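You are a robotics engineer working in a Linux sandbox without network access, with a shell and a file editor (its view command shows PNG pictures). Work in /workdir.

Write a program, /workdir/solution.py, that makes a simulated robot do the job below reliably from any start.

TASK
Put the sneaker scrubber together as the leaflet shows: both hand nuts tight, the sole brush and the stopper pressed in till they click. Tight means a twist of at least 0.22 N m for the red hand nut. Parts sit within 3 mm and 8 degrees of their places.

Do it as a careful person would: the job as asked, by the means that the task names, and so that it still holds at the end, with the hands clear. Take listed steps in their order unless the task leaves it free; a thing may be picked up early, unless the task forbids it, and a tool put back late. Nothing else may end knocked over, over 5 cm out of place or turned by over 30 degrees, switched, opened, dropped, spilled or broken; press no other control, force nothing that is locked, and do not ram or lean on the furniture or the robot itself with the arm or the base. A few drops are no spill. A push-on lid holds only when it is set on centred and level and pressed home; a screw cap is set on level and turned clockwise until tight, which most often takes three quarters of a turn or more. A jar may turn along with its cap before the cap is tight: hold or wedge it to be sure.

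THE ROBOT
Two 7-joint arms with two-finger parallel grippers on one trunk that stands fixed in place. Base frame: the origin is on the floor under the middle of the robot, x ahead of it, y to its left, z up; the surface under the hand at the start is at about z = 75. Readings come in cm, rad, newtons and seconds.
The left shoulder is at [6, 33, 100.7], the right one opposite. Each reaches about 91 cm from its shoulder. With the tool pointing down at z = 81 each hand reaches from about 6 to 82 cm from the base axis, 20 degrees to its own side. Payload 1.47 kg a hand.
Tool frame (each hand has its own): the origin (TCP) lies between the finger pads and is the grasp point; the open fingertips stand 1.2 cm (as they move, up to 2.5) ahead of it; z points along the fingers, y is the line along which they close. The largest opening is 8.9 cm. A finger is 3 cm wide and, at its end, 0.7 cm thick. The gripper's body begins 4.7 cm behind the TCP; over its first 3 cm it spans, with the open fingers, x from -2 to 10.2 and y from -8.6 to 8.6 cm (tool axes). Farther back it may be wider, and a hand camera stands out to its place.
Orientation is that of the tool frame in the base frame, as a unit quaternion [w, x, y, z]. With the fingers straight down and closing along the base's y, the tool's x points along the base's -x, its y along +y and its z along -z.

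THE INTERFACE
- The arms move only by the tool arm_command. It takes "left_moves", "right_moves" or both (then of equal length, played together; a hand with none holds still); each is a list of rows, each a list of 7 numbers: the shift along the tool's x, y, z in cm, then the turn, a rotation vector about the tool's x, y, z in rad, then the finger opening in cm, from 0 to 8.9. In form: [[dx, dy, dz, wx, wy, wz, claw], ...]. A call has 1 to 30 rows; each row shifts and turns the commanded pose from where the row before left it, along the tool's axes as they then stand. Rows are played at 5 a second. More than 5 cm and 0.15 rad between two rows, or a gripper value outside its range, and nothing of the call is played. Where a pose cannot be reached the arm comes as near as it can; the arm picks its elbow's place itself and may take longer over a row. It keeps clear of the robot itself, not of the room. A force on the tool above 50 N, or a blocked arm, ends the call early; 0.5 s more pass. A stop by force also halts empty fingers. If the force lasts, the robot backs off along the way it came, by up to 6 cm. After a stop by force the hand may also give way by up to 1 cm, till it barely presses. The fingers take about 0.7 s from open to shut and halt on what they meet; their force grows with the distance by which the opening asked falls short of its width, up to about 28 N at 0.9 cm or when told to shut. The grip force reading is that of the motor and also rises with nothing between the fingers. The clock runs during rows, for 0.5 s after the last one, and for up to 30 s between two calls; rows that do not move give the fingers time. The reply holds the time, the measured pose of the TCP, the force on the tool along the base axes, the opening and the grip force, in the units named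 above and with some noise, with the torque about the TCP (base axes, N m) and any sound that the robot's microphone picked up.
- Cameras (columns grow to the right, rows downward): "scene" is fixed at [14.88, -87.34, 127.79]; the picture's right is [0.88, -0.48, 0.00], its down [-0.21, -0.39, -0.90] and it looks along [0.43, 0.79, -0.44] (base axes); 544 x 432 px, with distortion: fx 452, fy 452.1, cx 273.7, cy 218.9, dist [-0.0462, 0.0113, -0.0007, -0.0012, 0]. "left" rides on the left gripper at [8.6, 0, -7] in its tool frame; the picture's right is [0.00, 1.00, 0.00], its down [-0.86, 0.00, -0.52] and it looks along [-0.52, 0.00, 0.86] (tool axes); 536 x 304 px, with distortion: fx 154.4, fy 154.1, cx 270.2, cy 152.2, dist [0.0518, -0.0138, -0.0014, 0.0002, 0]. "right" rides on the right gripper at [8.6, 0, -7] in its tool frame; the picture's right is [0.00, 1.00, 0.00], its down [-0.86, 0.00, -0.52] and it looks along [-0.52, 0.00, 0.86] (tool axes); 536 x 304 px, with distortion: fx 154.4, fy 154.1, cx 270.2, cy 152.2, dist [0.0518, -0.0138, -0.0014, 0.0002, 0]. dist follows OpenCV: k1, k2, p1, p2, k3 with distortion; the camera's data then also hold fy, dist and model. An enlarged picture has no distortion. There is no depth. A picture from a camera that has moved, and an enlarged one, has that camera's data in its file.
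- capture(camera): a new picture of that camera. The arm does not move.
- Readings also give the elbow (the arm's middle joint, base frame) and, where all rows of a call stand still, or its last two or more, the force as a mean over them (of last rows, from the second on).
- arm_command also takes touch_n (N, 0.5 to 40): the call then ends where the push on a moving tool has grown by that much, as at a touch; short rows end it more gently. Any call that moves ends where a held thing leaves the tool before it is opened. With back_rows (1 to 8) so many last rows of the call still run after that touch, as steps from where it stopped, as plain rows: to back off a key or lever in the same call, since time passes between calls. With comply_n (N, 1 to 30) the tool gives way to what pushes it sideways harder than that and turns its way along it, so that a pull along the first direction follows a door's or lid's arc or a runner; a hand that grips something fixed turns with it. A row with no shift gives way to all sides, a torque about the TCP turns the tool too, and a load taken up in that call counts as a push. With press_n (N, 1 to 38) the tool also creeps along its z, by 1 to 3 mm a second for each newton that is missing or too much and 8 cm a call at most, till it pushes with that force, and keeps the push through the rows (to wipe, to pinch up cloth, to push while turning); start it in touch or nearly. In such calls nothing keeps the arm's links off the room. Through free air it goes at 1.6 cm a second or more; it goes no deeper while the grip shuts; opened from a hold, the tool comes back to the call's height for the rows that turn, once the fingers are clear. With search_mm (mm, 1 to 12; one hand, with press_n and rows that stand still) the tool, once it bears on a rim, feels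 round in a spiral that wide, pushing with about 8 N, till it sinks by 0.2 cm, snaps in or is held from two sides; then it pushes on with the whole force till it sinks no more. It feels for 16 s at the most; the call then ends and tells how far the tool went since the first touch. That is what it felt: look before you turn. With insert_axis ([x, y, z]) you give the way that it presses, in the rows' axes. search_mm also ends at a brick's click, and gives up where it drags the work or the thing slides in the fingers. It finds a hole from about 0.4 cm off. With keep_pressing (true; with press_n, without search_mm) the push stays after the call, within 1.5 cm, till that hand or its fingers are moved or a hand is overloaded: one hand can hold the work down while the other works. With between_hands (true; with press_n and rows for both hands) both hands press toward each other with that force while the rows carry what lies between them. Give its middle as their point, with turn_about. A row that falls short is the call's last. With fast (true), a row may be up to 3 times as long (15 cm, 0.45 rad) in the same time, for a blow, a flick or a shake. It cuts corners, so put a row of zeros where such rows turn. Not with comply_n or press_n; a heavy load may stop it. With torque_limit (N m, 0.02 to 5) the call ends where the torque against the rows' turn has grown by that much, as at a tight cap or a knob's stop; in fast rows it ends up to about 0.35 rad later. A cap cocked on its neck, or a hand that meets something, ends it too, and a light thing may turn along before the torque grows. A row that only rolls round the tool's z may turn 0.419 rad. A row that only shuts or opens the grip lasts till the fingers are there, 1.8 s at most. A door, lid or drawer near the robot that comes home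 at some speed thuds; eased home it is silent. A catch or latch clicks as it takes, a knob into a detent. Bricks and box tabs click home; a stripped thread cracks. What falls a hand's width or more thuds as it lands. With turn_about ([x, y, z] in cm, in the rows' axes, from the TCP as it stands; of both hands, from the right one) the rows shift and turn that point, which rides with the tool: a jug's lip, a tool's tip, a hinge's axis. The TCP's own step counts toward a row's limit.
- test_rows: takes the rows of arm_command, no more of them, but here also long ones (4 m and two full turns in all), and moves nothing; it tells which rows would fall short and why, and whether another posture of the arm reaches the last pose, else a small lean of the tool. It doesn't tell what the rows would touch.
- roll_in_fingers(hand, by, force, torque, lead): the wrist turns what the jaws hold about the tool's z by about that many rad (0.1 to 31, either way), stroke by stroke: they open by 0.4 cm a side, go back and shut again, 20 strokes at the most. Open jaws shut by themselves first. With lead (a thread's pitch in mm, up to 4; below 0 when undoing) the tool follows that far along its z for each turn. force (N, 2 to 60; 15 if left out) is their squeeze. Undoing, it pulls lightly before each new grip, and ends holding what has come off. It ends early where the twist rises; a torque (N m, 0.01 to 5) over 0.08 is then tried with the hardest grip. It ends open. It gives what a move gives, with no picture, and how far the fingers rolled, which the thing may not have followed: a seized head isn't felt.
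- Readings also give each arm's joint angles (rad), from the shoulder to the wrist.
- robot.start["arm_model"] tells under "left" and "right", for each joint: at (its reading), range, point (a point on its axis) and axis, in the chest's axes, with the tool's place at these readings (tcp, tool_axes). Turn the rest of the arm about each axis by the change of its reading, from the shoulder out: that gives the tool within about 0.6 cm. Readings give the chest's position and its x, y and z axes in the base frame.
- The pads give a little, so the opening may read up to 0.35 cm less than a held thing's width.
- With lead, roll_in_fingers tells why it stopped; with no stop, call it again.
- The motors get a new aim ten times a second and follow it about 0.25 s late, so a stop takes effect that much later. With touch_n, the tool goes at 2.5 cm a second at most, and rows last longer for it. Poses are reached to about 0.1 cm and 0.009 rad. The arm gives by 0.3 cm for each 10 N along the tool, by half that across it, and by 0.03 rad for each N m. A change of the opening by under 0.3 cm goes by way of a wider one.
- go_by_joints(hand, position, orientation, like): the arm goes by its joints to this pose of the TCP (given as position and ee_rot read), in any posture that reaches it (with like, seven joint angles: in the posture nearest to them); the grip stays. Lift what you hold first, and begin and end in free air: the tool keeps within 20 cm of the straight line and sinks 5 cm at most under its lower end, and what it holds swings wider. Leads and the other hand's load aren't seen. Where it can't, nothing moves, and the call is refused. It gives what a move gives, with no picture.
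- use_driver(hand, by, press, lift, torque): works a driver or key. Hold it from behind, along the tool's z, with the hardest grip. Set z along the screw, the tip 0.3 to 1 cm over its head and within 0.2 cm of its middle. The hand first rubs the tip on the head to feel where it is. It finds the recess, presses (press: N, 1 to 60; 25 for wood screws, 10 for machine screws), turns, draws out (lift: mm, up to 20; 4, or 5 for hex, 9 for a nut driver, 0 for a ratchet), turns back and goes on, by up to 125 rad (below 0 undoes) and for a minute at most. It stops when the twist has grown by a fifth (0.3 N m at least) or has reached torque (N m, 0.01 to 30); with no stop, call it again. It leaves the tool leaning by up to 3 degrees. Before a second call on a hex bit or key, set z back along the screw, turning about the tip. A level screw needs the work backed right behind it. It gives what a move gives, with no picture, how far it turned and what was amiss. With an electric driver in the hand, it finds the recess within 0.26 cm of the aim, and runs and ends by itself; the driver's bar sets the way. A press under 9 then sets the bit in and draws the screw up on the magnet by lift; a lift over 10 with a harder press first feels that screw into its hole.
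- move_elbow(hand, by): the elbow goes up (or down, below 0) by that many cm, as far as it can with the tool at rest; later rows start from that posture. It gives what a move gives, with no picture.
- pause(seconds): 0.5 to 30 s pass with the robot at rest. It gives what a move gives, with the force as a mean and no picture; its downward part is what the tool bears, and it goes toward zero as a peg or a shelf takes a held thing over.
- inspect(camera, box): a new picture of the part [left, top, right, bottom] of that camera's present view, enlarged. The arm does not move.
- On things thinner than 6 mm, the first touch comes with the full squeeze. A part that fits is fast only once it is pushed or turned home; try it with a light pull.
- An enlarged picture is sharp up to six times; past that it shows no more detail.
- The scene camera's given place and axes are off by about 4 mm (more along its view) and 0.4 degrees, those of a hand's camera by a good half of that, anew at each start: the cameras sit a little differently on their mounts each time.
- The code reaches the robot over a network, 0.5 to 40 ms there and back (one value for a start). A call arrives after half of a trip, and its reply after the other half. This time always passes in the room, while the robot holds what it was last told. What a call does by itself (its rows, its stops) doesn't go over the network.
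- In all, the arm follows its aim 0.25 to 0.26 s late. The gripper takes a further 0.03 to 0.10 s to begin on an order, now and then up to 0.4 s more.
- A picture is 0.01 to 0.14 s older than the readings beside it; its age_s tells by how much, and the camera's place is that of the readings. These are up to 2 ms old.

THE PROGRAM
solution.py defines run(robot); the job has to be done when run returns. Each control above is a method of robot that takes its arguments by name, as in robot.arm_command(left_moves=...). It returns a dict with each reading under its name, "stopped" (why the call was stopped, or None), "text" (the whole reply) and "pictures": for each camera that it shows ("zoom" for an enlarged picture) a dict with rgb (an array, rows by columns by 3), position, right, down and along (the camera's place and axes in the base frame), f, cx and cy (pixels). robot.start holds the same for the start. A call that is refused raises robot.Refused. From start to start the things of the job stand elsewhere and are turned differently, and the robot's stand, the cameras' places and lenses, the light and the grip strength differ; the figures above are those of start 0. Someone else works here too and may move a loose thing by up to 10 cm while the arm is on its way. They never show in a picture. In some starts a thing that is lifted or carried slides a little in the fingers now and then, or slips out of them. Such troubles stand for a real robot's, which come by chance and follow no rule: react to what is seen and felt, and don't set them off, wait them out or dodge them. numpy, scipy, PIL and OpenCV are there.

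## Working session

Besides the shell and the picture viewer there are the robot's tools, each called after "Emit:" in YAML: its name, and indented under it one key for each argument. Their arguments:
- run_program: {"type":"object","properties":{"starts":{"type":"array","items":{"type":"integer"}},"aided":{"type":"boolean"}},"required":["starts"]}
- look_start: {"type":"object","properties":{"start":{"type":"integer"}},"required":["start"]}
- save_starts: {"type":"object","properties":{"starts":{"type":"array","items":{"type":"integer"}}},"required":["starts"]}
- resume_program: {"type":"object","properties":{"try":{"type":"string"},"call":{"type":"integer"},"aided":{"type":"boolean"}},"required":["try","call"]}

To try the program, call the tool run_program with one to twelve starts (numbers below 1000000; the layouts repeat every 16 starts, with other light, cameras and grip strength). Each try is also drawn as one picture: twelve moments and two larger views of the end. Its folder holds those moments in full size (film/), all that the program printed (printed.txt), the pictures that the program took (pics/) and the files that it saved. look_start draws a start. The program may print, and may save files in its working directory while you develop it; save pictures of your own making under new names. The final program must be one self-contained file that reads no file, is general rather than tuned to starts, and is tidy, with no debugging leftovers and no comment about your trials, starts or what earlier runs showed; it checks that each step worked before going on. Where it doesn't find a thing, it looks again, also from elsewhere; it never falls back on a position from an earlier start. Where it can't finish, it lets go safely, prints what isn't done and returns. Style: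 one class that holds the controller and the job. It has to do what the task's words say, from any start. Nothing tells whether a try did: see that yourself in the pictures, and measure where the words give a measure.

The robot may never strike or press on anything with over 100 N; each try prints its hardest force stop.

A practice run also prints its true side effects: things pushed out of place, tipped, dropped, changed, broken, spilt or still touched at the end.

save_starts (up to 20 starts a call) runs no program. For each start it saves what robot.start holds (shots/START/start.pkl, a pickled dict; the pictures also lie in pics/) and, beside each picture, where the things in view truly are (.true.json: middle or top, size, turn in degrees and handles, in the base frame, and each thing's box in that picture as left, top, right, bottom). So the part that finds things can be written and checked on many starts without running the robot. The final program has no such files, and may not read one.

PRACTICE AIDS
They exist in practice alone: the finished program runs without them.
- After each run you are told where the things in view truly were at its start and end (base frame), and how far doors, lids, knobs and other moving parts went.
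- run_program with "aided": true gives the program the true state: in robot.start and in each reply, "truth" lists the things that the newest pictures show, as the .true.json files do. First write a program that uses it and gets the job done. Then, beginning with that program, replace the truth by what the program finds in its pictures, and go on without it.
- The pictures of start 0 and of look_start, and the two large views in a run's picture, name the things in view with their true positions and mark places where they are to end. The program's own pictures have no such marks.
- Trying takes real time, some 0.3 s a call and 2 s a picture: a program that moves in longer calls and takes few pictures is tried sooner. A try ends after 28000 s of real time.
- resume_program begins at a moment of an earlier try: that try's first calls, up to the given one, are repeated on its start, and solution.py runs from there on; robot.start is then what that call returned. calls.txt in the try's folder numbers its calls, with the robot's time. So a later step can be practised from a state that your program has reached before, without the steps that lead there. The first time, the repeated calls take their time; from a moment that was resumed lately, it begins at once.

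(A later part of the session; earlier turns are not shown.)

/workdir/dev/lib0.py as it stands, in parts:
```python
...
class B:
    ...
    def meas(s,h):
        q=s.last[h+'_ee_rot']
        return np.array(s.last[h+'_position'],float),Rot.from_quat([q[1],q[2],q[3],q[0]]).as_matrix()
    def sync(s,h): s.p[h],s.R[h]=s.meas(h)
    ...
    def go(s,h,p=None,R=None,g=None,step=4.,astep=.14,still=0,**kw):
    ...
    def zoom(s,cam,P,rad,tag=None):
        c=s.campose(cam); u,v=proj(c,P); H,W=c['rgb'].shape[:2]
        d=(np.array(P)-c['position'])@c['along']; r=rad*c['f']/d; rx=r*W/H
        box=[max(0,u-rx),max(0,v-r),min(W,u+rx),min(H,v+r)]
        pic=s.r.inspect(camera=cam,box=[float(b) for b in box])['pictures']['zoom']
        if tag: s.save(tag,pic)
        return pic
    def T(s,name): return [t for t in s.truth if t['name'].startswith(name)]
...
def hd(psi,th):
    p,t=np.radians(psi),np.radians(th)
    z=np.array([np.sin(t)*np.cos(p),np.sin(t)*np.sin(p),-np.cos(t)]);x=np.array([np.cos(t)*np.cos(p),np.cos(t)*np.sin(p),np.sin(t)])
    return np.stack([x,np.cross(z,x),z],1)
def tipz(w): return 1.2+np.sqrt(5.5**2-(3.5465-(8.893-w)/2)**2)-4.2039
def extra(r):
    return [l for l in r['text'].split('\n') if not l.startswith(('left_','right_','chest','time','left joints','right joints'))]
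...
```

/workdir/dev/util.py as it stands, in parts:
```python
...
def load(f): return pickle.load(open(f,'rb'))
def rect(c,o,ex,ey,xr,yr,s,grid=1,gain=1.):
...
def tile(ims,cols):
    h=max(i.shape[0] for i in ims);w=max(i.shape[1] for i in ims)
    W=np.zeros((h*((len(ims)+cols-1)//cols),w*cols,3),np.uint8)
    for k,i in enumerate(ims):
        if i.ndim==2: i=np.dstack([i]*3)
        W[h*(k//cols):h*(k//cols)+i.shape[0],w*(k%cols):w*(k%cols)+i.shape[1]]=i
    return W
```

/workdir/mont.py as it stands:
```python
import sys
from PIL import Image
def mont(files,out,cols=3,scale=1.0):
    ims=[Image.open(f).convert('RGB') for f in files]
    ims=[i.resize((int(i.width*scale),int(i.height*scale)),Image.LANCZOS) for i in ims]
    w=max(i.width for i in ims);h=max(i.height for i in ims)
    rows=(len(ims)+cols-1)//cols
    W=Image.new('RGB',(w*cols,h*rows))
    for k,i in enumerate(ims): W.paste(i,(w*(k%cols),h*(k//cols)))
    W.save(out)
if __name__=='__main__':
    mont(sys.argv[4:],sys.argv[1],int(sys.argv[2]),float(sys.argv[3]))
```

Emit:
run_program:
  starts: [1]
  aided: true

```text
start 1: the program ran to its end; ended at 244 s after 157 calls; force stops 0; side effects: scrub nut is still touched; picture: runs/009_start1/film.png
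truly, at the start (base frame, cm): scrubber base middle [67.6, -1.1, 85.0], turned -84.0 degrees; orange splash ring middle [54.5, -16.4, 75.5], turned 44.0 degrees; orange splash ring middle [84.0, 19.9, 75.5], turned 64.0 degrees; black brush middle [59.4, 23.1, 76.6], turned -54.0 degrees; black brush middle [51.6, -38.7, 76.6], turned -149.0 degrees; yellow brush middle [48.5, -26.3, 76.6], turned -88.0 degrees; yellow brush middle [58.9, 40.6, 76.6], turned 34.0 degrees; blue spacer middle [55.3, 8.4, 75.9], turned -16.0 degrees; blue spacer middle [78.8, -39.7, 75.9], turned -115.0 degrees; white brush middle [44.6, 21.5, 76.6], turned -150.0 degrees; white brush middle [68.0, -24.8, 76.6], turned -94.0 degrees; steel clamp ring middle [55.1, -5.9, 75.4], turned 44.0 degrees; steel clamp ring middle [85.0, 33.7, 75.4], turned 53.0 degrees; red hand nut middle [49.3, 11.8, 76.2], turned 39.0 degrees; red hand nut middle [72.7, -33.7, 76.2], turned -67.0 degrees; green sole brush middle [45.9, 1.2, 76.5], turned -68.0 degrees
truly, at the end (base frame, cm): scrubber base middle [67.6, -1.1, 85.0], turned -84.0 degrees; orange splash ring middle [68.5, -10.2, 80.9], turned 35.0 degrees; orange splash ring middle [84.0, 19.9, 75.5], turned 64.0 degrees; black brush middle [59.4, 23.1, 76.6], turned -54.0 degrees; black brush middle [68.5, -10.3, 83.0], turned -145.0 degrees; yellow brush middle [68.5, -10.3, 86.2], turned -85.0 degrees; yellow brush middle [58.9, 40.6, 76.6], turned 34.0 degrees; blue spacer middle [55.3, 8.4, 75.9], turned -16.0 degrees; blue spacer middle [68.5, -10.3, 88.7], turned -84.0 degrees; white brush middle [44.6, 21.5, 76.6], turned -150.0 degrees; white brush middle [68.5, -10.3, 91.2], turned -84.0 degrees; steel clamp ring middle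 [68.5, -10.3, 93.2], turned 37.0 degrees; steel clamp ring middle [85.0, 33.7, 75.4], turned 53.0 degrees; red hand nut middle [49.3, 11.8, 76.2], turned 39.0 degrees; red hand nut middle [68.5, -10.2, 95.5], turned -35.0 degrees; green sole brush middle [45.9, 1.2, 76.5], turned -68.0 degrees
STOP stopped in row 5 (right hand): the force on the tool changed by as much as was asked; the commanded pose now lies on the row's line, as far along as the tool got
STOP stopped in row 18 (right hand): the force on the tool changed by as much as was asked; the commanded pose now lies on the row's line, as far along as the tool got
STOP stopped in row 9 (right hand): the force on the tool changed by as much as was asked; the commanded pose now lies on the row's line, as far along as the tool got
```

```bash
cd /workdir && cut -c1-150 runs/009_start1/log.txt; cd runs/009_start1; python3 ../../mont.py ../../m1.png 5 0.65 $(for n in orange black yellow blue white steel red; do for i in 0 1 2 3 4; do echo $n$i.png; done; done)
```

```text
[67.6  -1.07 -1.47  0.   -0.    0.   -0.    0.    0.    0.07  0.05  0.02
 -0.   -0.    0.   14.1   6.1   1.4   2.05  4.05  0.3  -4.7   0.67] [0.29, 0.27, 0.28, 0.17]
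orange low 25.2 [-0.05 -0.1   4.07] F [-0.06, -0.04, -0.06] [-0.02, 0.01, -0.04] w 7.0 []
down 28.3 [ 0.04 -0.05  0.  ] F [0.17, 0.09, -0.07] [0.0, -0.01, 0.03] w 7.0 []
grip 29.8 [ 0.04 -0.04  0.  ] F [0.0, -0.03, 0.1] [0.05, 0.03, -0.01] w 4.76 []
over 36.6 [-0.    0.   95.81] F [-0.15, -0.12, -0.33] [-0.02, 0.01, 0.0] w 4.76 []
in 42.2 [-0.04  0.06 91.7 ] F [0.24, 2.33, 0.72] [0.05, 0.0, 0.02] w 4.76 []
slide 44.3 [-0.03  0.05 89.63] F [0.52, 1.96, -0.28] [0.05, 0.01, 0.03] w 4.76 []
slide 46.4 [-0.02  0.05 87.75] F [-0.18, 2.46, 0.63] [0.09, 0.0, 0.06] w 4.76 []
slide 48.5 [-0.04  0.05 85.88] F [0.53, 2.85, 0.48] [0.08, -0.04, 0.03] w 4.76 []
slide 50.6 [-0.    0.07 83.84] F [-0.7, 2.51, 0.64] [0.07, 0.04, 0.0] w 4.76 []
seat 52.7 [-0.01  0.08 82.48] F [-0.05, 1.21, 0.36] [0.01, 0.0, 0.05] w 4.76 []
open 53.7 [-0.01  0.07 82.48] F [-0.04, 0.41, -0.02] [0.0, 0.06, 0.02] w 6.27 []
black low 63.5 [-0.11  0.09  3.94] F [0.11, 0.11, 0.08] [0.01, -0.03, 0.03] w 5.59 []
down 66.7 [ 0.04 -0.05  0.02] F [0.14, 0.14, 0.07] [-0.03, 0.01, 0.02] w 5.59 []
grip 68.2 [ 0.04 -0.06  0.02] F [0.05, 0.02, 0.18] [0.04, 0.01, 0.0] w 3.35 []
over 75.4 [ 0.    0.01 95.67] F [0.16, 0.16, -0.46] [-0.01, -0.02, 0.02] w 3.35 []
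in 80.9 [ 0.02  0.07 91.61] F [-0.12, 0.83, -0.29] [0.03, 0.01, -0.02] w 3.35 []
slide 83.0 [ 0.02  0.07 89.55] F [-1.96, 1.56, -0.96] [0.03, 0.04, -0.01] w 3.35 []
slide 85.2 [-0.02  0.08 87.68] F [0.11, 2.77, 0.07] [0.03, 0.03, 0.05] w 3.35 []
slide 87.3 [ 0.04  0.09 85.69] F [-0.84, 3.08, 0.3] [0.07, 0.0, 0.02] w 3.35 []
slide 89.4 [-0.01  0.09 83.75] F [0.09, 2.53, 0.2] [0.03, 0.01, 0.01] w 3.35 []
slide 91.5 [ 0.02  0.09 81.76] F [-1.34, 2.94, 0.48] [0.05, 0.04, 0.04] w 3.35 []
seat 93.0 [-0.01  0.06 81.38] F [-2.79, 2.0, 0.9] [0.02, 0.03, 0.0] w 3.35 []
open 94.0 [ 0.14 -0.04 81.37] F [-0.96, 0.44, 0.35] [-0.02, 0.02, 0.02] w 4.88 []
yellow low 104.5 [-0.13 -0.13  3.94] F [-0.15, 0.25, -0.14] [-0.02, 0.01, -0.02] w 5.53 []
down 107.6 [-0.01 -0.02  0.05] F [0.28, 0.09, -0.03] [0.02, 0.0, -0.02] w 5.53 []
grip 109.1 [-0.01  0.    0.07] F [0.03, 0.11, 0.25] [0.02, -0.02, -0.03] w 3.36 []
over 116.2 [ 0.07  0.03 95.61] F [-0.05, -0.23, -0.61] [-0.03, 0.01, 0.02] w 3.36 []
in 121.8 [ 0.01  0.07 91.68] F [-0.2, 2.39, 0.04] [0.1, 0.01, -0.01] w 3.36 []
slide 123.9 [-0.01  0.08 89.74] F [0.71, 2.59, 0.27] [0.07, -0.01, 0.02] w 3.36 []
slide 126.0 [-0.    0.08 87.64] F [0.43, 1.76, -0.82] [0.09, 0.0, 0.0] w 3.36 []
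slide 128.1 [ 0.04  0.06 85.59] F [-0.25, 0.54, -0.58] [0.02, 0.03, 0.02] w 3.36 []
seat 129.7 [-0.01  0.09 85.17] F [-0.9, 0.1, 0.1] [0.05, -0.03, 0.01] w 3.36 ['stopped in row 5 (right hand): the force on the tool changed by as much
open 130.7 [ 0.02 -0.03 85.16] F [0.08, -0.03, -0.07] [0.01, 0.01, -0.02] w 4.87 []
blue low 141.1 [ 0.01 -0.09  3.93] F [0.12, 0.3, 0.07] [0.02, 0.03, 0.0] w 4.98 []
down 144.3 [-0.02 -0.02  0.06] F [-0.3, 0.03, 0.14] [0.01, -0.01, 0.03] w 4.98 []
grip 145.8 [-0.02 -0.02  0.06] F [0.1, 0.04, -0.06] [-0.03, 0.02, 0.02] w 2.79 []
over 153.1 [-0.04 -0.03 95.73] F [-0.06, -0.2, -0.23] [0.01, 0.01, 0.0] w 2.79 []
in 158.7 [ 0.    0.04 91.63] F [-0.41, 2.55, 0.61] [0.07, 0.03, 0.01] w 2.79 []
slide 160.8 [-0.01  0.06 89.59] F [-0.2, 2.6, 0.4] [0.07, 0.03, -0.02] w 2.79 []
seat 163.3 [-0.04  0.06 87.8 ] F [-0.81, 3.15, 1.64] [0.09, 0.01, 0.01] w 2.79 []
open 164.2 [-0.   -0.11 87.68] F [0.05, 0.81, 0.49] [-0.01, 0.0, 0.01] w 4.29 []
white low 174.1 [-0.21 -0.02  3.96] F [0.26, 0.04, -0.12] [0.0, -0.01, 0.0] w 5.55 []
down 177.3 [-0.04  0.03 -0.05] F [-0.14, 0.02, -0.1] [0.01, 0.02, 0.02] w 5.55 []
grip 178.8 [-0.03  0.02 -0.03] F [-0.05, -0.07, 0.0] [0.0, 0.01, 0.01] w 3.4 []
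over 184.9 [-0.04  0.07 95.73] F [-0.17, 0.06, -0.2] [-0.03, 0.04, 0.03] w 3.4 []
in 190.5 [ 0.02  0.05 91.54] F [-0.87, 0.96, -0.56] [0.02, 0.02, 0.04] w 3.4 []
seat 193.2 [ 0.01  0.08 89.61] F [-1.74, 2.18, 1.04] [0.01, 0.02, 0.02] w 3.4 []
open 194.5 [ 0.1  0.  89.5] F [-1.31, 0.99, 0.89] [-0.02, 0.02, 0.01] w 4.86 []
steel low 205.0 [-0.1  -0.04  3.82] F [0.27, 0.17, 0.11] [0.0, -0.03, -0.02] w 6.18 []
down 208.2 [0.04 0.05 0.05] F [-0.23, 0.2, 0.15] [-0.02, -0.01, 0.01] w 6.18 []
grip 209.7 [0.04 0.05 0.05] F [0.1, -0.2, 0.29] [0.0, 0.0, 0.0] w 3.97 []
over 215.8 [-0.02 -0.01 95.67] F [0.2, -0.07, -0.67] [0.01, -0.03, -0.01] w 3.97 []
in 220.0 [ 0.04  0.04 92.86] F [0.1, 0.0, -0.5] [-0.01, 0.02, 0.01] w 3.97 ['stopped in row 18 (right hand): the force on the tool changed by as much 
open 221.0 [ 0.03  0.04 92.84] F [-0.15, 0.09, 0.33] [0.0, 0.0, -0.02] w 5.49 []
red low 230.9 [-0.27 -0.04  4.17] F [-0.01, 0.16, -0.24] [0.0, -0.03, 0.0] w 5.61 []
down 234.0 [-0.01 -0.05  0.05] F [-0.02, -0.09, -0.11] [-0.02, 0.0, 0.01] w 5.61 []
grip 235.6 [-0.01 -0.05  0.05] F [0.09, -0.05, -0.21] [0.01, -0.01, 0.02] w 3.37 []
over 242.1 [-0.02 -0.03 95.72] F [0.14, 0.0, -0.05] [0.0, -0.03, 0.0] w 3.32 []
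in 244.4 [-0.02  0.1  94.31] F [-0.5, 0.3, 0.7] [0.02, 0.03, 0.03] w 3.27 ['stopped in row 9 (right hand): the force on the tool changed by as much as
```

View /workdir/m1.png

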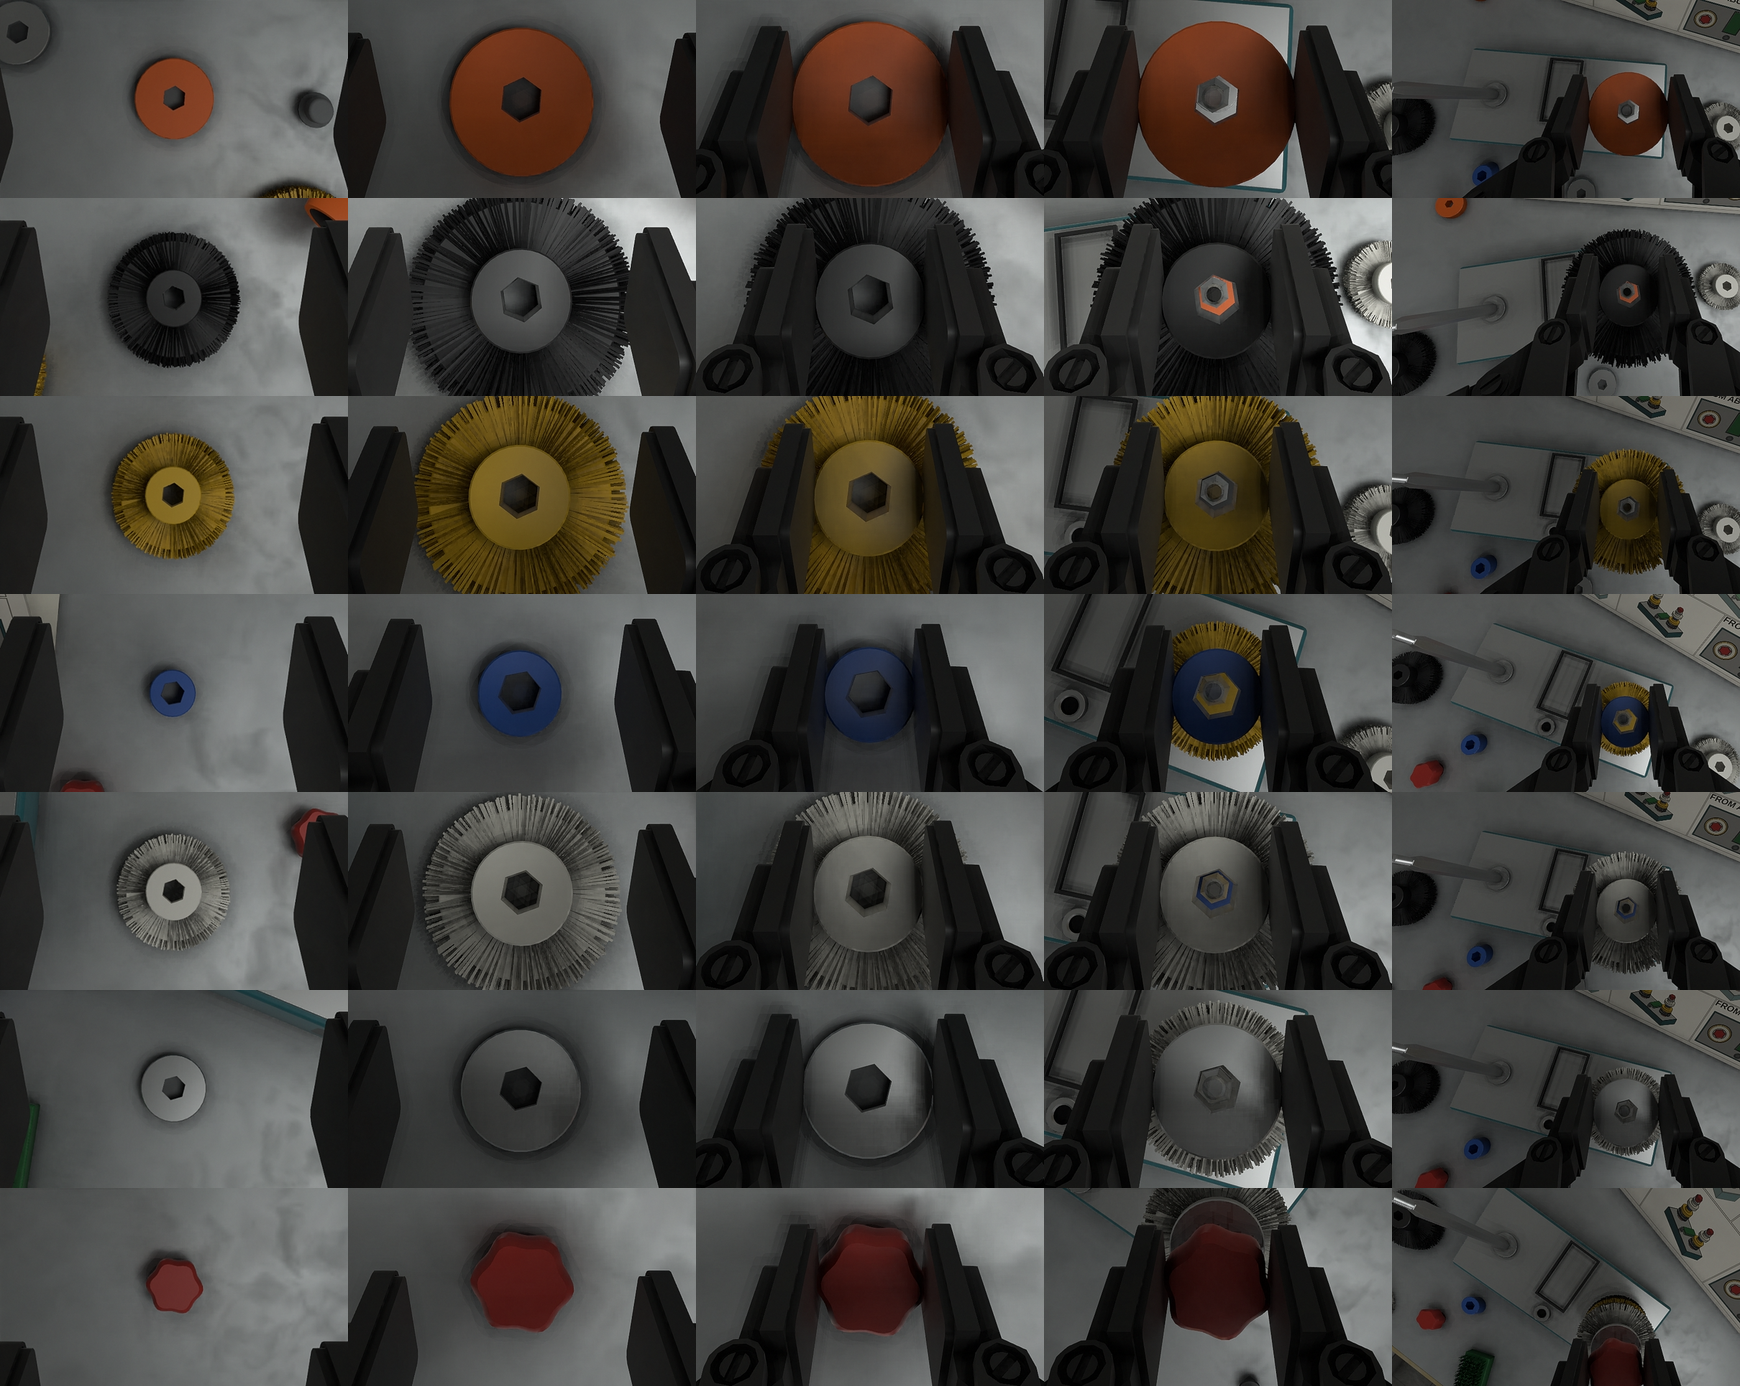

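```bash
cd /workdir && tail -3 runs/009_start1/calls.txt | cut -c1-200; python3 -c "
import pickle;print(pickle.load(open('runs/009_start1/x.pkl','rb'))[:3])"; cat > dev/e7.py <<'EOF'
np.set_printoptions(precision=2,suppress=True)
def run(robot):
    b=B(robot); h='right'; log=open('log.txt','w'); Z=np.array([0,0,1.])
    x=XX; y=x[2]; S=np.array([*x[:2],0])+9.2*np.array([np.cos(y),np.sin(y),0])
    def st(tag,loc,ref=0):
        p,R=b.meas(h); L=b.last; F=np.array(L.get(h+'_mean force',L[h+'_force'])); tq=L[h+'_ft_torque'][2]+np.cross(p-S,F)[2]/100
        print(tag,L['time'],p+R@loc-ref,'psi %.1f'%np.degrees(np.arctan2(R[1,0],R[0,0])),'F',F,'tq %.2f'%tq,'w',L[h+'_gripper_width'],L[h+'_finger_force'],[e[:100] for e in extra(L) if not e.startswith('stops so')],file=log,flush=True)
    def at(P,R,loc,g=None,**k): return b.go(h,np.array(P,float)-R@loc,R,g,**k)
    def turn(a,g,dz=0,astep=.14,**k):
        n=int(np.ceil(abs(a)/astep)); R=b.R[h]; up=R.T@Z
        b.last=robot.arm_command(**{h+'_moves':[[*map(float,up*dz/n),*map(float,up*a/n),g]]*n},turn_about=[*map(float,loc)],**k)
        P=b.p[h]+R@loc+dz*Z; b.R[h]=Rot.from_rotvec(Z*a).as_matrix()@R; b.p[h]=P-b.R[h]@loc; b.g[h]=g
        if b.last['stopped']: b.sync(h)
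    th=25; az=np.degrees(np.arctan2(S[1]+33,S[0]-6)); R=hd(0,th)
    loc=np.array([-1.5,0,tipz(3.4)])-.9*R[2]+R.T@[.7,0,0]; b.g[h]=0
    st('start',loc,S); z=94.33
    turn(-1.2,0,torque_limit=.25); st('first',loc,S)
    for i in range(26):
        b.go(h,g=4.6); ps=np.arctan2(b.R[h][1,0],b.R[h][0,0]); turn(np.radians(az+60)-ps,4.6)
        at(S+z*Z,hd(az+60,th),loc,still=1); st('back',loc,S); b.go(h,g=2.9)
        turn(-np.radians(120),2.9,-.125/3,torque_limit=.25); z-=.125/3; st('turn',loc,S)
        if i%6==0: b.zoom('scene',S+95*Z,3,f'n{i}'); print(b.last[h+'_joint angles'],file=log)
        if b.last['stopped']: break
    for g in (2.9,0):
        b.go(h,g=g)
        for i in range(6): turn(-.04,g); st('tight',loc,S)
    b.last=robot.pause(seconds=2); print(b.last['text'],file=log)
    b.go(h,g=5.5); at(S+100*Z,b.R[h],loc); b.zoom('scene',S+95*Z,3,f'nend')
EOF
sed -i "s/XX/$(python3 -c "
import pickle;print([*map(float,pickle.load(open('runs/009_start1/x.pkl','rb'))[:3])])")/" dev/e7.py; cat dev/lib0.py dev/e7.py > solution.py
```

```text
155 242.2 s inspect
156 244.4 s arm_command
157 244.4 s inspect
[67.60492391 -1.06770132 -1.47337316]
```

Emit:
resume_program:
  try: "009_start1"
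  call: 156
  aided: true

```text
start 1: the program crashed; ended at 257 s after 6 calls; force stops 0; side effects: scrub nut is still touched; picture: runs/010_start1/film.png
truly, at the start (base frame, cm): scrubber base middle [67.6, -1.1, 85.0], turned -84.0 degrees; orange splash ring middle [54.5, -16.4, 75.5], turned 44.0 degrees; orange splash ring middle [84.0, 19.9, 75.5], turned 64.0 degrees; black brush middle [59.4, 23.1, 76.6], turned -54.0 degrees; black brush middle [51.6, -38.7, 76.6], turned -149.0 degrees; yellow brush middle [48.5, -26.3, 76.6], turned -88.0 degrees; yellow brush middle [58.9, 40.6, 76.6], turned 34.0 degrees; blue spacer middle [55.3, 8.4, 75.9], turned -16.0 degrees; blue spacer middle [78.8, -39.7, 75.9], turned -115.0 degrees; white brush middle [44.6, 21.5, 76.6], turned -150.0 degrees; white brush middle [68.0, -24.8, 76.6], turned -94.0 degrees; steel clamp ring middle [55.1, -5.9, 75.4], turned 44.0 degrees; steel clamp ring middle [85.0, 33.7, 75.4], turned 53.0 degrees; red hand nut middle [49.3, 11.8, 76.2], turned 39.0 degrees; red hand nut middle [72.7, -33.7, 76.2], turned -67.0 degrees; green sole brush middle [45.9, 1.2, 76.5], turned -68.0 degrees
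truly, at the end (base frame, cm): scrubber base middle [67.6, -1.1, 85.0], turned -84.0 degrees; orange splash ring middle [68.5, -10.2, 80.9], turned 35.0 degrees; orange splash ring middle [84.0, 19.9, 75.5], turned 64.0 degrees; black brush middle [59.4, 23.1, 76.6], turned -54.0 degrees; black brush middle [68.5, -10.3, 83.0], turned -145.0 degrees; yellow brush middle [68.5, -10.3, 86.2], turned -85.0 degrees; yellow brush middle [58.9, 40.6, 76.6], turned 34.0 degrees; blue spacer middle [55.3, 8.4, 75.9], turned -16.0 degrees; blue spacer middle [68.5, -10.3, 88.7], turned -84.0 degrees; white brush middle [44.6, 21.5, 76.6], turned -150.0 degrees; white brush middle [68.5, -10.3, 91.2], turned -84.0 degrees; steel clamp ring middle [68.5, -10.3, 93.2], turned 37.0 degrees; steel clamp ring middle [85.0, 33.7, 75.4], turned 53.0 degrees; red hand nut middle [49.3, 11.8, 76.2], turned 39.0 degrees; red hand nut middle [68.5, -10.2, 95.5], turned 137.0 degrees; green sole brush middle [45.9, 1.2, 76.5], turned -68.0 degrees
Traceback (most recent call last):
  File "solution.py", line 106, in run
    if i%6==0: b.zoom('scene',S+95*Z,3,f'n{i}'); print(b.last[h+'_joint angles'],file=log)
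               ~~~~~~^^^^^^^^^^^^^^^^^^^^^^^^^^
  File "solution.py", line 50, in zoom
    c=s.campose(cam); u,v=proj(c,P); H,W=c['rgb'].shape[:2]
  File "solution.py", line 44, in campose
    c=dict(s.r.start['pictures'][cam])
           ~~~~~~~~~~~~~~~~~~~~~^^^^^
KeyError: 'scene'
```

```bash
cd /workdir && ls runs | tail -1; cut -c1-190 runs/010*/log.txt | grep -v '^back\|^left'
```

```text
010_start1
start 244.4 [-0.02  0.01 94.35] psi 41.6 F [ 0.3 -0.6  0.3] tq 0.01 w 3.3 27.9 ['stopped in row 9 (right hand): the force on the tool changed by as much as was asked; the commanded ']
first 246.8 [-0.01 -0.01 94.34] psi -26.7 F [-1.   1.2 -1.5] tq -0.03 w 3.3 28.1 []
turn 256.5 [-0.04  0.02 94.25] psi -40.1 F [-1.8 -0.5  0.4] tq -0.01 w 3.38 13.6 []
```

```bash
cd /workdir && sed -i "s/    b=B(robot); h='right'; log/    b=B(robot); robot.start['pictures']['scene']=b.cap('scene'); h='right'; log/" dev/e7.py; cat dev/lib0.py dev/e7.py > solution.py
```

```text
(no output)
```

Emit:
resume_program:
  try: "009_start1"
  call: 156
  aided: true

```text
start 1: the program ran to its end; ended at 458 s after 119 calls; force stops 0; side effects: none; picture: runs/011_start1/film.png
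truly, at the start (base frame, cm): scrubber base middle [67.6, -1.1, 85.0], turned -84.0 degrees; orange splash ring middle [54.5, -16.4, 75.5], turned 44.0 degrees; orange splash ring middle [84.0, 19.9, 75.5], turned 64.0 degrees; black brush middle [59.4, 23.1, 76.6], turned -54.0 degrees; black brush middle [51.6, -38.7, 76.6], turned -149.0 degrees; yellow brush middle [48.5, -26.3, 76.6], turned -88.0 degrees; yellow brush middle [58.9, 40.6, 76.6], turned 34.0 degrees; blue spacer middle [55.3, 8.4, 75.9], turned -16.0 degrees; blue spacer middle [78.8, -39.7, 75.9], turned -115.0 degrees; white brush middle [44.6, 21.5, 76.6], turned -150.0 degrees; white brush middle [68.0, -24.8, 76.6], turned -94.0 degrees; steel clamp ring middle [55.1, -5.9, 75.4], turned 44.0 degrees; steel clamp ring middle [85.0, 33.7, 75.4], turned 53.0 degrees; red hand nut middle [49.3, 11.8, 76.2], turned 39.0 degrees; red hand nut middle [72.7, -33.7, 76.2], turned -67.0 degrees; green sole brush middle [45.9, 1.2, 76.5], turned -68.0 degrees
truly, at the end (base frame, cm): scrubber base middle [67.6, -1.1, 85.0], turned -84.0 degrees; orange splash ring middle [84.0, 19.9, 75.5], turned 64.0 degrees; black brush middle [59.4, 23.1, 76.6], turned -54.0 degrees; black brush middle [68.5, -10.3, 83.0], turned -145.0 degrees; yellow brush middle [68.5, -10.3, 86.2], turned -86.0 degrees; yellow brush middle [58.9, 40.6, 76.6], turned 34.0 degrees; blue spacer middle [55.3, 8.4, 75.9], turned -16.0 degrees; blue spacer middle [68.5, -10.3, 88.7], turned -86.0 degrees; white brush middle [44.6, 21.5, 76.6], turned -150.0 degrees; white brush middle [68.5, -10.3, 91.2], turned -86.0 degrees; steel clamp ring middle [68.5, -10.3, 93.1], turned 36.0 degrees; steel clamp ring middle [85.0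, 33.7, 75.4], turned 53.0 degrees; red hand nut middle [49.3, 11.8, 76.2], turned 39.0 degrees; red hand nut middle [68.5, -10.2, 94.7], turned -113.0 degrees; green sole brush middle [45.9, 1.2, 76.5], turned -68.0 degrees; grey drain stopper middle [56.6, -24.7, 76.2], turned -103.0 degrees
```

```bash
cd /workdir && ls runs | tail -1; cut -c1-190 runs/011*/log.txt | grep -v '^back\|^left'
```

```text
011_start1
start 244.4 [-0.02  0.01 94.35] psi 41.6 F [ 0.3 -0.6  0.3] tq 0.01 w 3.3 27.9 ['stopped in row 9 (right hand): the force on the tool changed by as much as was asked; the commanded ']
first 246.9 [-0.01  0.   94.34] psi -27.3 F [-1.1  1.7 -1.4] tq 0.01 w 3.3 28.1 []
turn 256.6 [ 0.01 -0.   94.27] psi -40.0 F [-1.8 -0.7  0.2] tq 0.03 w 3.39 13.5 []
[0.431, 0.538, 0.063, 1.353, -0.48, 1.124, 1.363]
turn 267.9 [-0.03  0.01 94.32] psi -39.9 F [-1.  -0.9  0.6] tq -0.01 w 3.42 13.4 []
turn 278.4 [-0.07  0.03 94.35] psi -40.1 F [-2.7 -1.1 -0.2] tq 0.03 w 3.41 13.6 []
turn 288.2 [-0.02 -0.02 94.28] psi -39.8 F [-1.4  0.2  0.3] tq 0.00 w 3.41 13.6 []
turn 298.6 [-0.01 -0.01 94.23] psi -39.9 F [-0.9  0.8  0.5] tq -0.03 w 3.42 13.4 []
turn 308.5 [ 0.   -0.01 94.24] psi -39.7 F [-2.4  0.3  0.4] tq -0.04 w 3.4 13.8 []
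turn 318.8 [-0.03  0.01 94.23] psi -39.7 F [-2.  -0.3  0. ] tq -0.01 w 3.39 13.5 []
[0.464, 0.538, 0.019, 1.356, -0.461, 1.119, 1.353]
turn 329.3 [-0.05  0.01 94.25] psi -40.0 F [-2.7  0.5  0.4] tq 0.02 w 3.37 13.7 []
turn 340.1 [-0.03  0.01 94.3 ] psi -40.2 F [-2.4  1.2 -0.5] tq 0.05 w 3.36 13.7 []
turn 351.1 [-0.04  0.   94.27] psi -39.6 F [-2.   1.  -1.8] tq -0.02 w 3.38 13.8 []
turn 362.4 [ 0.02 -0.05 94.35] psi -39.9 F [-1.2  1.1  0. ] tq 0.02 w 3.36 13.7 []
turn 372.3 [-0.02  0.01 94.3 ] psi -39.9 F [-3.7 -1.4 -0.6] tq 0.02 w 3.37 13.5 []
turn 382.3 [-0.01  0.01 94.3 ] psi -39.9 F [-1.2  2.  -0.1] tq -0.01 w 3.35 11.1 []
[0.48, 0.534, -0.005, 1.358, -0.44, 1.112, 1.342]
turn 393.5 [-0.04  0.01 94.31] psi -39.7 F [-2.4 -0.4  0.4] tq -0.00 w 3.37 10.9 []
turn 404.1 [-0.01  0.01 94.24] psi -39.9 F [-2.5  0.4 -0.4] tq -0.01 w 3.34 10.9 []
turn 414.6 [-0.06  0.06 94.23] psi -40.0 F [-1.5  0.1 -1.9] tq 0.04 w 3.38 11.1 []
turn 424.5 [ 0.04 -0.02 94.3 ] psi -40.0 F [ 2.1  1.1 -0.3] tq 0.07 w 3.36 11.3 []
turn 435.2 [-0.   -0.02 94.32] psi -39.6 F [-0.5 -0.4 -0.2] tq 0.24 w 3.33 9.8 []
turn 443.6 [-0.    0.03 94.31] psi 62.6 F [-0.5  0.6  0.6] tq -0.01 w 3.32 11.8 ['stopped in row 3 (right hand): the torque grew by the amount asked; the commanded pose is now the me']
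[-0.173, 0.494, 0.543, 1.539, 0.089, 0.867, -0.864]
tight 445.1 [ 0.01  0.05 94.31] psi 61.2 F [ 0.8  0.8 -0.1] tq 0.17 w 3.36 11.7 []
tight 445.8 [ 0.03  0.07 94.31] psi 58.9 F [0.9 0.7 0.6] tq 0.21 w 3.36 11.7 []
tight 446.5 [ 0.04  0.09 94.29] psi 56.7 F [1.7 1.  0.5] tq 0.21 w 3.36 11.5 []
tight 447.2 [ 0.06  0.1  94.29] psi 54.0 F [0.9 0.3 0.3] tq 0.17 w 3.39 11.9 []
tight 447.9 [ 0.07  0.11 94.29] psi 51.8 F [ 3.7  1.9 -1. ] tq 0.15 w 3.39 12.3 []
tight 448.7 [ 0.04  0.06 94.29] psi 49.4 F [ 0.8 -0.3  0.2] tq 0.19 w 3.39 12.6 []
tight 450.4 [ 0.03  0.06 94.29] psi 47.3 F [ 0.5 -1.  -0.7] tq 0.28 w 3.39 27.0 []
tight 451.1 [ 0.05  0.05 94.29] psi 45.2 F [ 1.7 -0.8 -0.5] tq 0.28 w 3.39 26.9 []
tight 451.8 [ 0.07  0.05 94.29] psi 42.9 F [ 0.6 -0.9  0.2] tq 0.28 w 3.39 26.5 []
tight 452.5 [ 0.07  0.04 94.29] psi 40.6 F [ 0.9 -1.2 -0.3] tq 0.36 w 3.39 26.9 []
tight 453.2 [ 0.07  0.05 94.29] psi 38.3 F [-1.1 -2.9 -0.3] tq 0.32 w 3.39 27.3 []
tight 453.9 [ 0.08  0.06 94.29] psi 35.8 F [ 1.6 -2.3 -0.3] tq 0.24 w 3.39 26.5 []
time: 456.4
right_position: [68.27, -10.38, 98.03]
right_ee_rot: [-0.066, 0.93, 0.297, 0.206]
right_force: [1.5, -2.6, 0.2]
right_mean force: [1.37, -2.18, -0.04]
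right_ft_torque: [0.0, 0.03, 0.08]
right_gripper_width: 3.39
right_finger_force: 27.0
right_joint angles: [-0.009, 0.386, 0.379, 1.684, -0.021, 0.677, -0.288]
right_elbow: [21.47, -31.14, 126.04]
chest position: [-0.0, 0.01, 100.69]
chest axes: [[1.0, 0.0, 0.0], [0.0, 1.0, 0.0001], [0.0, -0.0001, 1.0]]
```

```bash
cd /workdir && grep '^back' runs/011*/log.txt | cut -c1-100 | sed -n '1,4p;17,19p'; sed -n '1,8p;88,104p' runs/011*/calls.txt; ls runs/011*/; head -c 600 runs/011*/printed.txt
```

```text
back 252.0 [ 0.01  0.01 94.33] psi 79.9 F [ 0.3 -1.1 -0.5] tq 0.02 w 4.6 0.0 []
back 262.0 [-0.02 -0.03 94.36] psi 80.1 F [-0.04 -0.24  0.27] tq -0.04 w 4.66 0.1 []
back 274.0 [-0.12 -0.07 94.38] psi 80.0 F [-0.25  0.11  0.11] tq 0.01 w 4.6 0.0 []
back 283.8 [ 0.03 -0.03 94.3 ] psi 79.9 F [ 0.04 -0.15  0.03] tq 0.01 w 4.64 0.1 []
back 419.9 [ 0.04  0.01 94.35] psi 80.1 F [-0.05 -0.03 -0.12] tq -0.01 w 4.53 0.0 []
back 429.9 [-0.09  0.01 94.33] psi 79.8 F [0.11 0.29 0.29] tq 0.01 w 4.57 0.0 []
back 440.9 [ 0.01  0.02 94.31] psi 80.3 F [ 0.04 -0.07  0.26] tq 0.04 w 4.62 0.0 []
1 1.1 s arm_command
2 4.7 s go_by_joints
3 8.0 s arm_command
4 8.0 s inspect
5 10.9 s arm_command
6 10.9 s inspect
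7 14.1 s arm_command
8 14.1 s inspect
88 144.3 s arm_command
89 145.8 s arm_command
90 145.8 s inspect
91 147.9 s arm_command
92 150.8 s arm_command
93 153.1 s arm_command
94 153.1 s inspect
95 153.1 s inspect
96 158.7 s arm_command
97 160.8 s arm_command
98 163.3 s arm_command
99 163.3 s inspect
100 164.2 s arm_command
101 164.2 s inspect
102 166.6 s arm_command
103 166.6 s inspect
104 168.9 s go_by_joints
calls.txt
film
film.png
log.txt
n0.pkl
n0.png
n12.pkl
n12.png
n18.pkl
n18.png
n6.pkl
n6.png
nend.pkl
nend.png
pics
printed.txt
solution.py
```

```bash
cd /workdir && grep -n '^2[3-9][0-9] 4[23]' runs/011*/calls.txt; python3 - <<'EOF'
s=open('dev/e7.py').read()
s=s[:s.index("    st('start'")]+'''
    b.g[h]=4.6
    def nut(tag):
        r=robot.capture(camera=h); T=[t for t in r['truth'] if t['name'].startswith('red') and t['centre'][2]>90]
        st(tag+' nut %s %s'%(T[0]['centre'][2],T[0]['yaw']),loc,S)
    at(S+99*Z,b.R[h],loc,still=4); st('free',loc,S)
    for k in ({},{'turn_about':[0,0,2.]},{'torque_limit':.3}):
      for i in range(3):
        b.last=robot.arm_command(right_moves=[[0,0,-.004,0,0,.004*(-1)**j,4.6] for j in range(30)],**k)
      st('tiny'+str(k),loc,S)
    b.sync(h); R=hd(az+60,th); loc=np.array([-1.5,0,tipz(3.4)])-.3*R[2]+hd(0,th).T@[.7,0,0]
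    at(S+93.6*Z,R,loc,step=.5,still=3); b.go(h,g=0); nut('grip')
    for i in range(24):
        turn(-.14,0); nut('tight')
    for i in range(4): b.last=robot.pause(seconds=.5); st('wait',loc,S)
    for i in range(3):
        turn(-.3,0,astep=.03,torque_limit=.3); nut('lim')
    b.go(h,g=5.5); at(S+100*Z,b.R[h],loc); R=hd(az,0); loc=np.array([0,0,tipz(3.4)+.4]); at(S+100*Z,R,loc); at(S+93.6*Z,R,loc,step=.5,still=3); b.go(h,g=0); nut('vert')
    for i in range(8):
        turn(-.07,0); nut('tight')
    for i in range(4): b.last=robot.pause(seconds=.5); st('wait',loc,S)
    b.last=robot.roll_in_fingers(hand=h,by=1.,lead=1.25,torque=.4); print(extra(b.last),file=log); nut('roll')
'''
open('dev/e8.py','w').write(s)
EOF
cat dev/lib0.py dev/e8.py > solution.py
```

```text
245:245 421.0 s arm_command
246:246 424.5 s arm_command
247:247 425.4 s arm_command
248:248 428.9 s arm_command
249:249 429.9 s arm_command
250:250 430.8 s arm_command
251:251 435.2 s arm_command
252:252 436.3 s arm_command
```

Emit:
resume_program:
  try: "011_start1"
  call: 249
  aided: true

```text
start 1: the program ran to its end; ended at 553 s after 100 calls; force stops 0; side effects: none; picture: runs/012_start1/film.png
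truly, at the start (base frame, cm): scrubber base middle [67.6, -1.1, 85.0], turned -84.0 degrees; orange splash ring middle [54.5, -16.4, 75.5], turned 44.0 degrees; orange splash ring middle [84.0, 19.9, 75.5], turned 64.0 degrees; black brush middle [59.4, 23.1, 76.6], turned -54.0 degrees; black brush middle [51.6, -38.7, 76.6], turned -149.0 degrees; yellow brush middle [48.5, -26.3, 76.6], turned -88.0 degrees; yellow brush middle [58.9, 40.6, 76.6], turned 34.0 degrees; blue spacer middle [55.3, 8.4, 75.9], turned -16.0 degrees; blue spacer middle [78.8, -39.7, 75.9], turned -115.0 degrees; white brush middle [44.6, 21.5, 76.6], turned -150.0 degrees; white brush middle [68.0, -24.8, 76.6], turned -94.0 degrees; steel clamp ring middle [55.1, -5.9, 75.4], turned 44.0 degrees; steel clamp ring middle [85.0, 33.7, 75.4], turned 53.0 degrees; red hand nut middle [49.3, 11.8, 76.2], turned 39.0 degrees; red hand nut middle [72.7, -33.7, 76.2], turned -67.0 degrees; green sole brush middle [45.9, 1.2, 76.5], turned -68.0 degrees
truly, at the end (base frame, cm): scrubber base middle [67.6, -1.1, 85.0], turned -85.0 degrees; orange splash ring middle [84.0, 19.9, 75.5], turned 64.0 degrees; black brush middle [59.4, 23.1, 76.6], turned -54.0 degrees; black brush middle [68.5, -10.3, 83.0], turned -148.0 degrees; yellow brush middle [68.4, -10.3, 86.1], turned -89.0 degrees; yellow brush middle [58.9, 40.6, 76.6], turned 34.0 degrees; blue spacer middle [55.3, 8.4, 75.9], turned -16.0 degrees; blue spacer middle [68.4, -10.2, 88.6], turned -89.0 degrees; white brush middle [44.6, 21.5, 76.6], turned -150.0 degrees; white brush middle [68.5, -10.3, 91.1], turned -106.0 degrees; steel clamp ring middle [68.5, -10.3, 93.1], turned 15.0 degrees; steel clamp ring middle [85.0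, 33.7, 75.4], turned 53.0 degrees; red hand nut middle [49.3, 11.8, 76.2], turned 39.0 degrees; red hand nut middle [68.5, -10.2, 94.7], turned -151.0 degrees; green sole brush middle [45.9, 1.2, 76.5], turned -68.0 degrees; grey drain stopper middle [56.6, -24.7, 76.2], turned -103.0 degrees
```

```bash
cd /workdir && ls runs | tail -1; cut -c1-290 runs/012*/log.txt
```

```text
012_start1
free 431.6 [ 0.08  0.01 99.08] psi 79.8 F [-0.31 -0.03  0.18] tq -0.00 w 4.56 0.0 []
tiny{} 451.2 [ 0.09 -0.   99.  ] psi 79.8 F [-0.1 -0.4 -0.1] tq 0.01 w 4.56 0.0 []
tiny{'turn_about': [0, 0, 2.0]} 470.7 [ 0.08  0.03 98.99] psi 79.8 F [-0.1  0.3 -0.1] tq -0.01 w 4.56 0.1 []
tiny{'torque_limit': 0.3} 490.2 [ 0.12  0.04 99.01] psi 79.8 F [-1.2 -0.2 -0.2] tq -0.01 w 4.56 0.0 []
grip nut 94.8 13.0 494.9 [-0.02 -0.02 93.57] psi 80.3 F [ 2.67  1.26 -0.02] tq 0.01 w 3.33 28.3 []
tight nut 94.8 6.0 495.6 [-0.02 -0.02 93.57] psi 72.7 F [ 5.1  1.7 -0.2] tq 0.08 w 3.33 27.9 []
tight nut 94.8 -3.0 496.4 [-0.   -0.   93.59] psi 64.2 F [4.3 1.6 0.8] tq 0.09 w 3.33 27.9 []
tight nut 94.8 -10.0 497.1 [-0.01  0.   93.58] psi 56.6 F [ 2.4  2.  -0.1] tq 0.10 w 3.33 28.3 []
tight nut 94.8 -18.0 497.8 [-0.01 -0.   93.57] psi 48.3 F [ 0.9  0.  -0.2] tq 0.06 w 3.33 27.7 []
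tight nut 94.8 -26.0 498.6 [-0.02 -0.   93.57] psi 40.3 F [3.1 2.4 0. ] tq 0.13 w 3.33 28.3 []
tight nut 94.8 -34.0 499.3 [-0.02  0.   93.56] psi 32.3 F [ 3.1  2.6 -0.1] tq 0.11 w 3.33 27.5 []
tight nut 94.8 -43.0 500.2 [-0.01  0.01 93.55] psi 24.0 F [-0.2 -0.3  2.3] tq 0.13 w 3.33 27.7 []
tight nut 94.8 -50.0 500.9 [ 0.    0.01 93.56] psi 16.6 F [ 0.7 -0.1  0.3] tq 0.13 w 3.33 27.4 []
tight nut 94.8 -58.0 501.6 [ 0.    0.01 93.56] psi 8.0 F [ 3.1 -0.8  0.1] tq 0.13 w 3.33 27.9 []
tight nut 94.8 -66.0 502.4 [-0.    0.   93.54] psi 0.4 F [1.  0.3 0.7] tq 0.17 w 3.33 27.7 []
tight nut 94.8 -74.0 503.1 [-0.01  0.01 93.54] psi -7.5 F [ 2.8 -0.5  0.4] tq 0.19 w 3.33 27.9 []
tight nut 94.8 -82.0 503.8 [-0.    0.01 93.54] psi -15.6 F [4.3 1.8 0.2] tq 0.21 w 3.33 27.5 []
tight nut 94.8 -90.0 504.7 [-0.   -0.   93.55] psi -23.6 F [4.6 0.5 0.6] tq 0.25 w 3.33 27.7 []
tight nut 94.7 -98.0 505.4 [-0.01 -0.01 93.55] psi -31.4 F [ 2.2 -1.3  0.4] tq 0.25 w 3.33 27.4 []
tight nut 94.7 -106.0 506.1 [ 0.01  0.01 93.54] psi -39.6 F [-1.8 -1.7  2.4] tq 0.21 w 3.33 27.8 []
tight nut 94.7 -114.0 506.9 [-0.    0.01 93.53] psi -47.2 F [3.3 2.2 0. ] tq 0.34 w 3.33 28.1 []
tight nut 94.7 -121.0 507.7 [-0.01  0.01 93.54] psi -55.3 F [ 2.6 -1.2  0.5] tq 0.31 w 3.33 28.1 []
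tight nut 94.7 -129.0 508.4 [-0.    0.01 93.54] psi -63.4 F [ 2.5 -1.8  0. ] tq 0.47 w 3.33 28.5 []
tight nut 94.7 -137.0 509.2 [-0.01  0.01 93.53] psi -71.5 F [ 5.7 -1.4 -0.6] tq 0.46 w 3.33 28.3 []
tight nut 94.7 -139.0 509.9 [-0.06  0.14 93.54] psi -79.2 F [ 1.2  2.1 -0.5] tq 0.26 w 3.41 28.3 []
tight nut 94.7 -140.0 510.7 [-0.08  0.16 93.56] psi -82.1 F [6.9 3.  0.9] tq 0.23 w 3.41 27.7 ['right hand out of reach, approached as far as the arm can: row 1 (row 1: the arm is stretched; short']
tight nut 94.8 -140.0 511.4 [-0.1   0.15 93.56] psi -82.7 F [ 8.9  3.9 -0.6] tq 0.22 w 3.41 28.3 ['right hand out of reach, approached as far as the arm can: row 1 (row 1: the arm is stretched; short']
tight nut 94.8 -140.0 512.1 [-0.16  0.17 93.57] psi -83.6 F [ 7.6  2.6 -0.6] tq 0.27 w 3.41 27.8 ['right hand out of reach, approached as far as the arm can: row 1 (row 1: the arm is stretched; short']
tight nut 94.8 -140.0 512.9 [-0.2   0.17 93.58] psi -84.2 F [8.5 4.  0.4] tq 0.25 w 3.41 28.2 ['right hand out of reach, approached as far as the arm can: row 1 (row 1: the arm is stretched; short']
wait 513.9 [-0.23  0.17 93.58] psi -84.3 F [8.64 3.78 0.29] tq 0.13 w 3.41 27.6 []
wait 514.9 [-0.25  0.18 93.57] psi -84.3 F [8.45 3.88 0.5 ] tq 0.13 w 3.41 27.3 []
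wait 516.0 [-0.25  0.18 93.57] psi -84.4 F [8.49 3.93 0.42] tq 0.13 w 3.41 27.8 []
wait 517.0 [-0.26  0.18 93.57] psi -84.4 F [8.44 4.23 0.38] tq 0.06 w 3.41 27.6 []
lim nut 95.0 -140.0 519.9 [-1.08  0.07 93.76] psi -91.0 F [10.3  7.1  6.6] tq -0.10 w 3.38 28.2 []
lim nut 95.1 -141.0 523.2 [-1.6  -0.15 93.82] psi -97.8 F [ 8.7  0.9 -2.6] tq 0.03 w 3.31 28.3 ['stopped in row 10 (right hand): the torque grew by the amount asked; the commanded pose is now the m']
lim nut 95.1 -141.0 524.3 [-1.42 -0.14 93.77] psi -98.6 F [ 8.1  1.  -1.5] tq -0.06 w 3.31 27.9 ['stopped in row 3 (right hand): the torque grew by the amount asked; the commanded pose is now the me']
vert nut 94.7 -141.0 534.5 [-1.27 -0.13 91.02] psi 19.9 F [-13.92  -6.56  43.53] tq -0.40 w 4.61 21.8 []
tight nut 94.7 -141.0 535.3 [-1.09 -0.35 91.09] psi 16.6 F [-8.9 -7.8 44.9] tq 0.43 w 3.99 26.6 []
tight nut 94.7 -141.0 536.1 [-1.1  -0.31 91.09] psi 13.3 F [-9.3 -7.9 44.8] tq 0.63 w 3.99 26.6 []
tight nut 94.7 -142.0 536.8 [-1.12 -0.24 91.11] psi 9.5 F [-8.3 -7.9 45.4] tq 0.75 w 3.99 26.5 []
tight nut 94.7 -144.0 537.5 [-1.09 -0.18 91.11] psi 6.0 F [-8.8 -6.1 45.5] tq 0.85 w 3.99 26.9 []
tight nut 94.7 -146.0 538.3 [-1.11 -0.1  91.11] psi 1.8 F [-5.9 -4.9 44.3] tq 0.89 w 3.99 27.0 []
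tight nut 94.7 -148.0 539.1 [-1.08 -0.02 91.12] psi -2.1 F [-4.1 -3.3 43.9] tq 1.05 w 3.99 26.4 []
tight nut 94.7 -150.0 539.8 [-1.06  0.02 91.1 ] psi -6.0 F [-3.9 -2.4 43.2] tq 0.84 w 3.9 26.8 []
tight nut 94.7 -151.0 540.6 [-1.03  0.12 91.11] psi -9.8 F [-2.6 -1.7 42.9] tq 0.93 w 3.95 26.7 []
wait 541.6 [-1.03  0.11 91.11] psi -10.0 F [-1.55 -1.76 43.18] tq 0.78 w 3.95 27.2 []
wait 542.6 [-1.03  0.13 91.11] psi -10.2 F [-1.7  -1.3  43.06] tq 0.72 w 3.95 26.7 []
wait 543.6 [-1.03  0.13 91.11] psi -10.3 F [-1.41 -1.38 43.29] tq 0.61 w 3.95 26.9 []
wait 544.7 [-1.03  0.13 91.11] psi -10.4 F [-1.54 -1.05 43.29] tq 0.60 w 3.95 27.0 []
['fingers rolled: 0.995', 'strokes: 1']
roll nut 94.7 -151.0 553.0 [-0.79  1.43 91.11] psi -67.4 F [-0.6   1.36  0.31] tq -0.00 w 5.86 0.1 ['fingers rolled: 0.995', 'strokes: 1']
```

```bash
cd /workdir && cat > t.py <<'EOF'
from dev.util import *
ims=[]
for r,s in (('007',0),('007',7),('006',4),('006',11),('006',12),('006',14)):
    for t in ('sv_74_-2','wide_-2'):
        c=load(f'runs/{r}_start{s}/{t}.pkl')
        ims.append(rect(c,[0,0,75],[0,-1,0],[-1,0,0],(-30,40),(-100,-50),6,grid=10,gain=1.3))
cv2.imwrite('m1.png',tile(ims,4))
EOF
python3 t.py
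```

```text
Traceback (most recent call last):
  File "/workdir/t.py", line 5, in <module>
    c=load(f'runs/{r}_start{s}/{t}.pkl')
  File "/workdir/dev/util.py", line 5, in load
    def load(f): return pickle.load(open(f,'rb'))
                                    ~~~~^^^^^^^^
FileNotFoundError: [Errno 2] No such file or directory: 'runs/006_start4/sv_74_-2.pkl'
```

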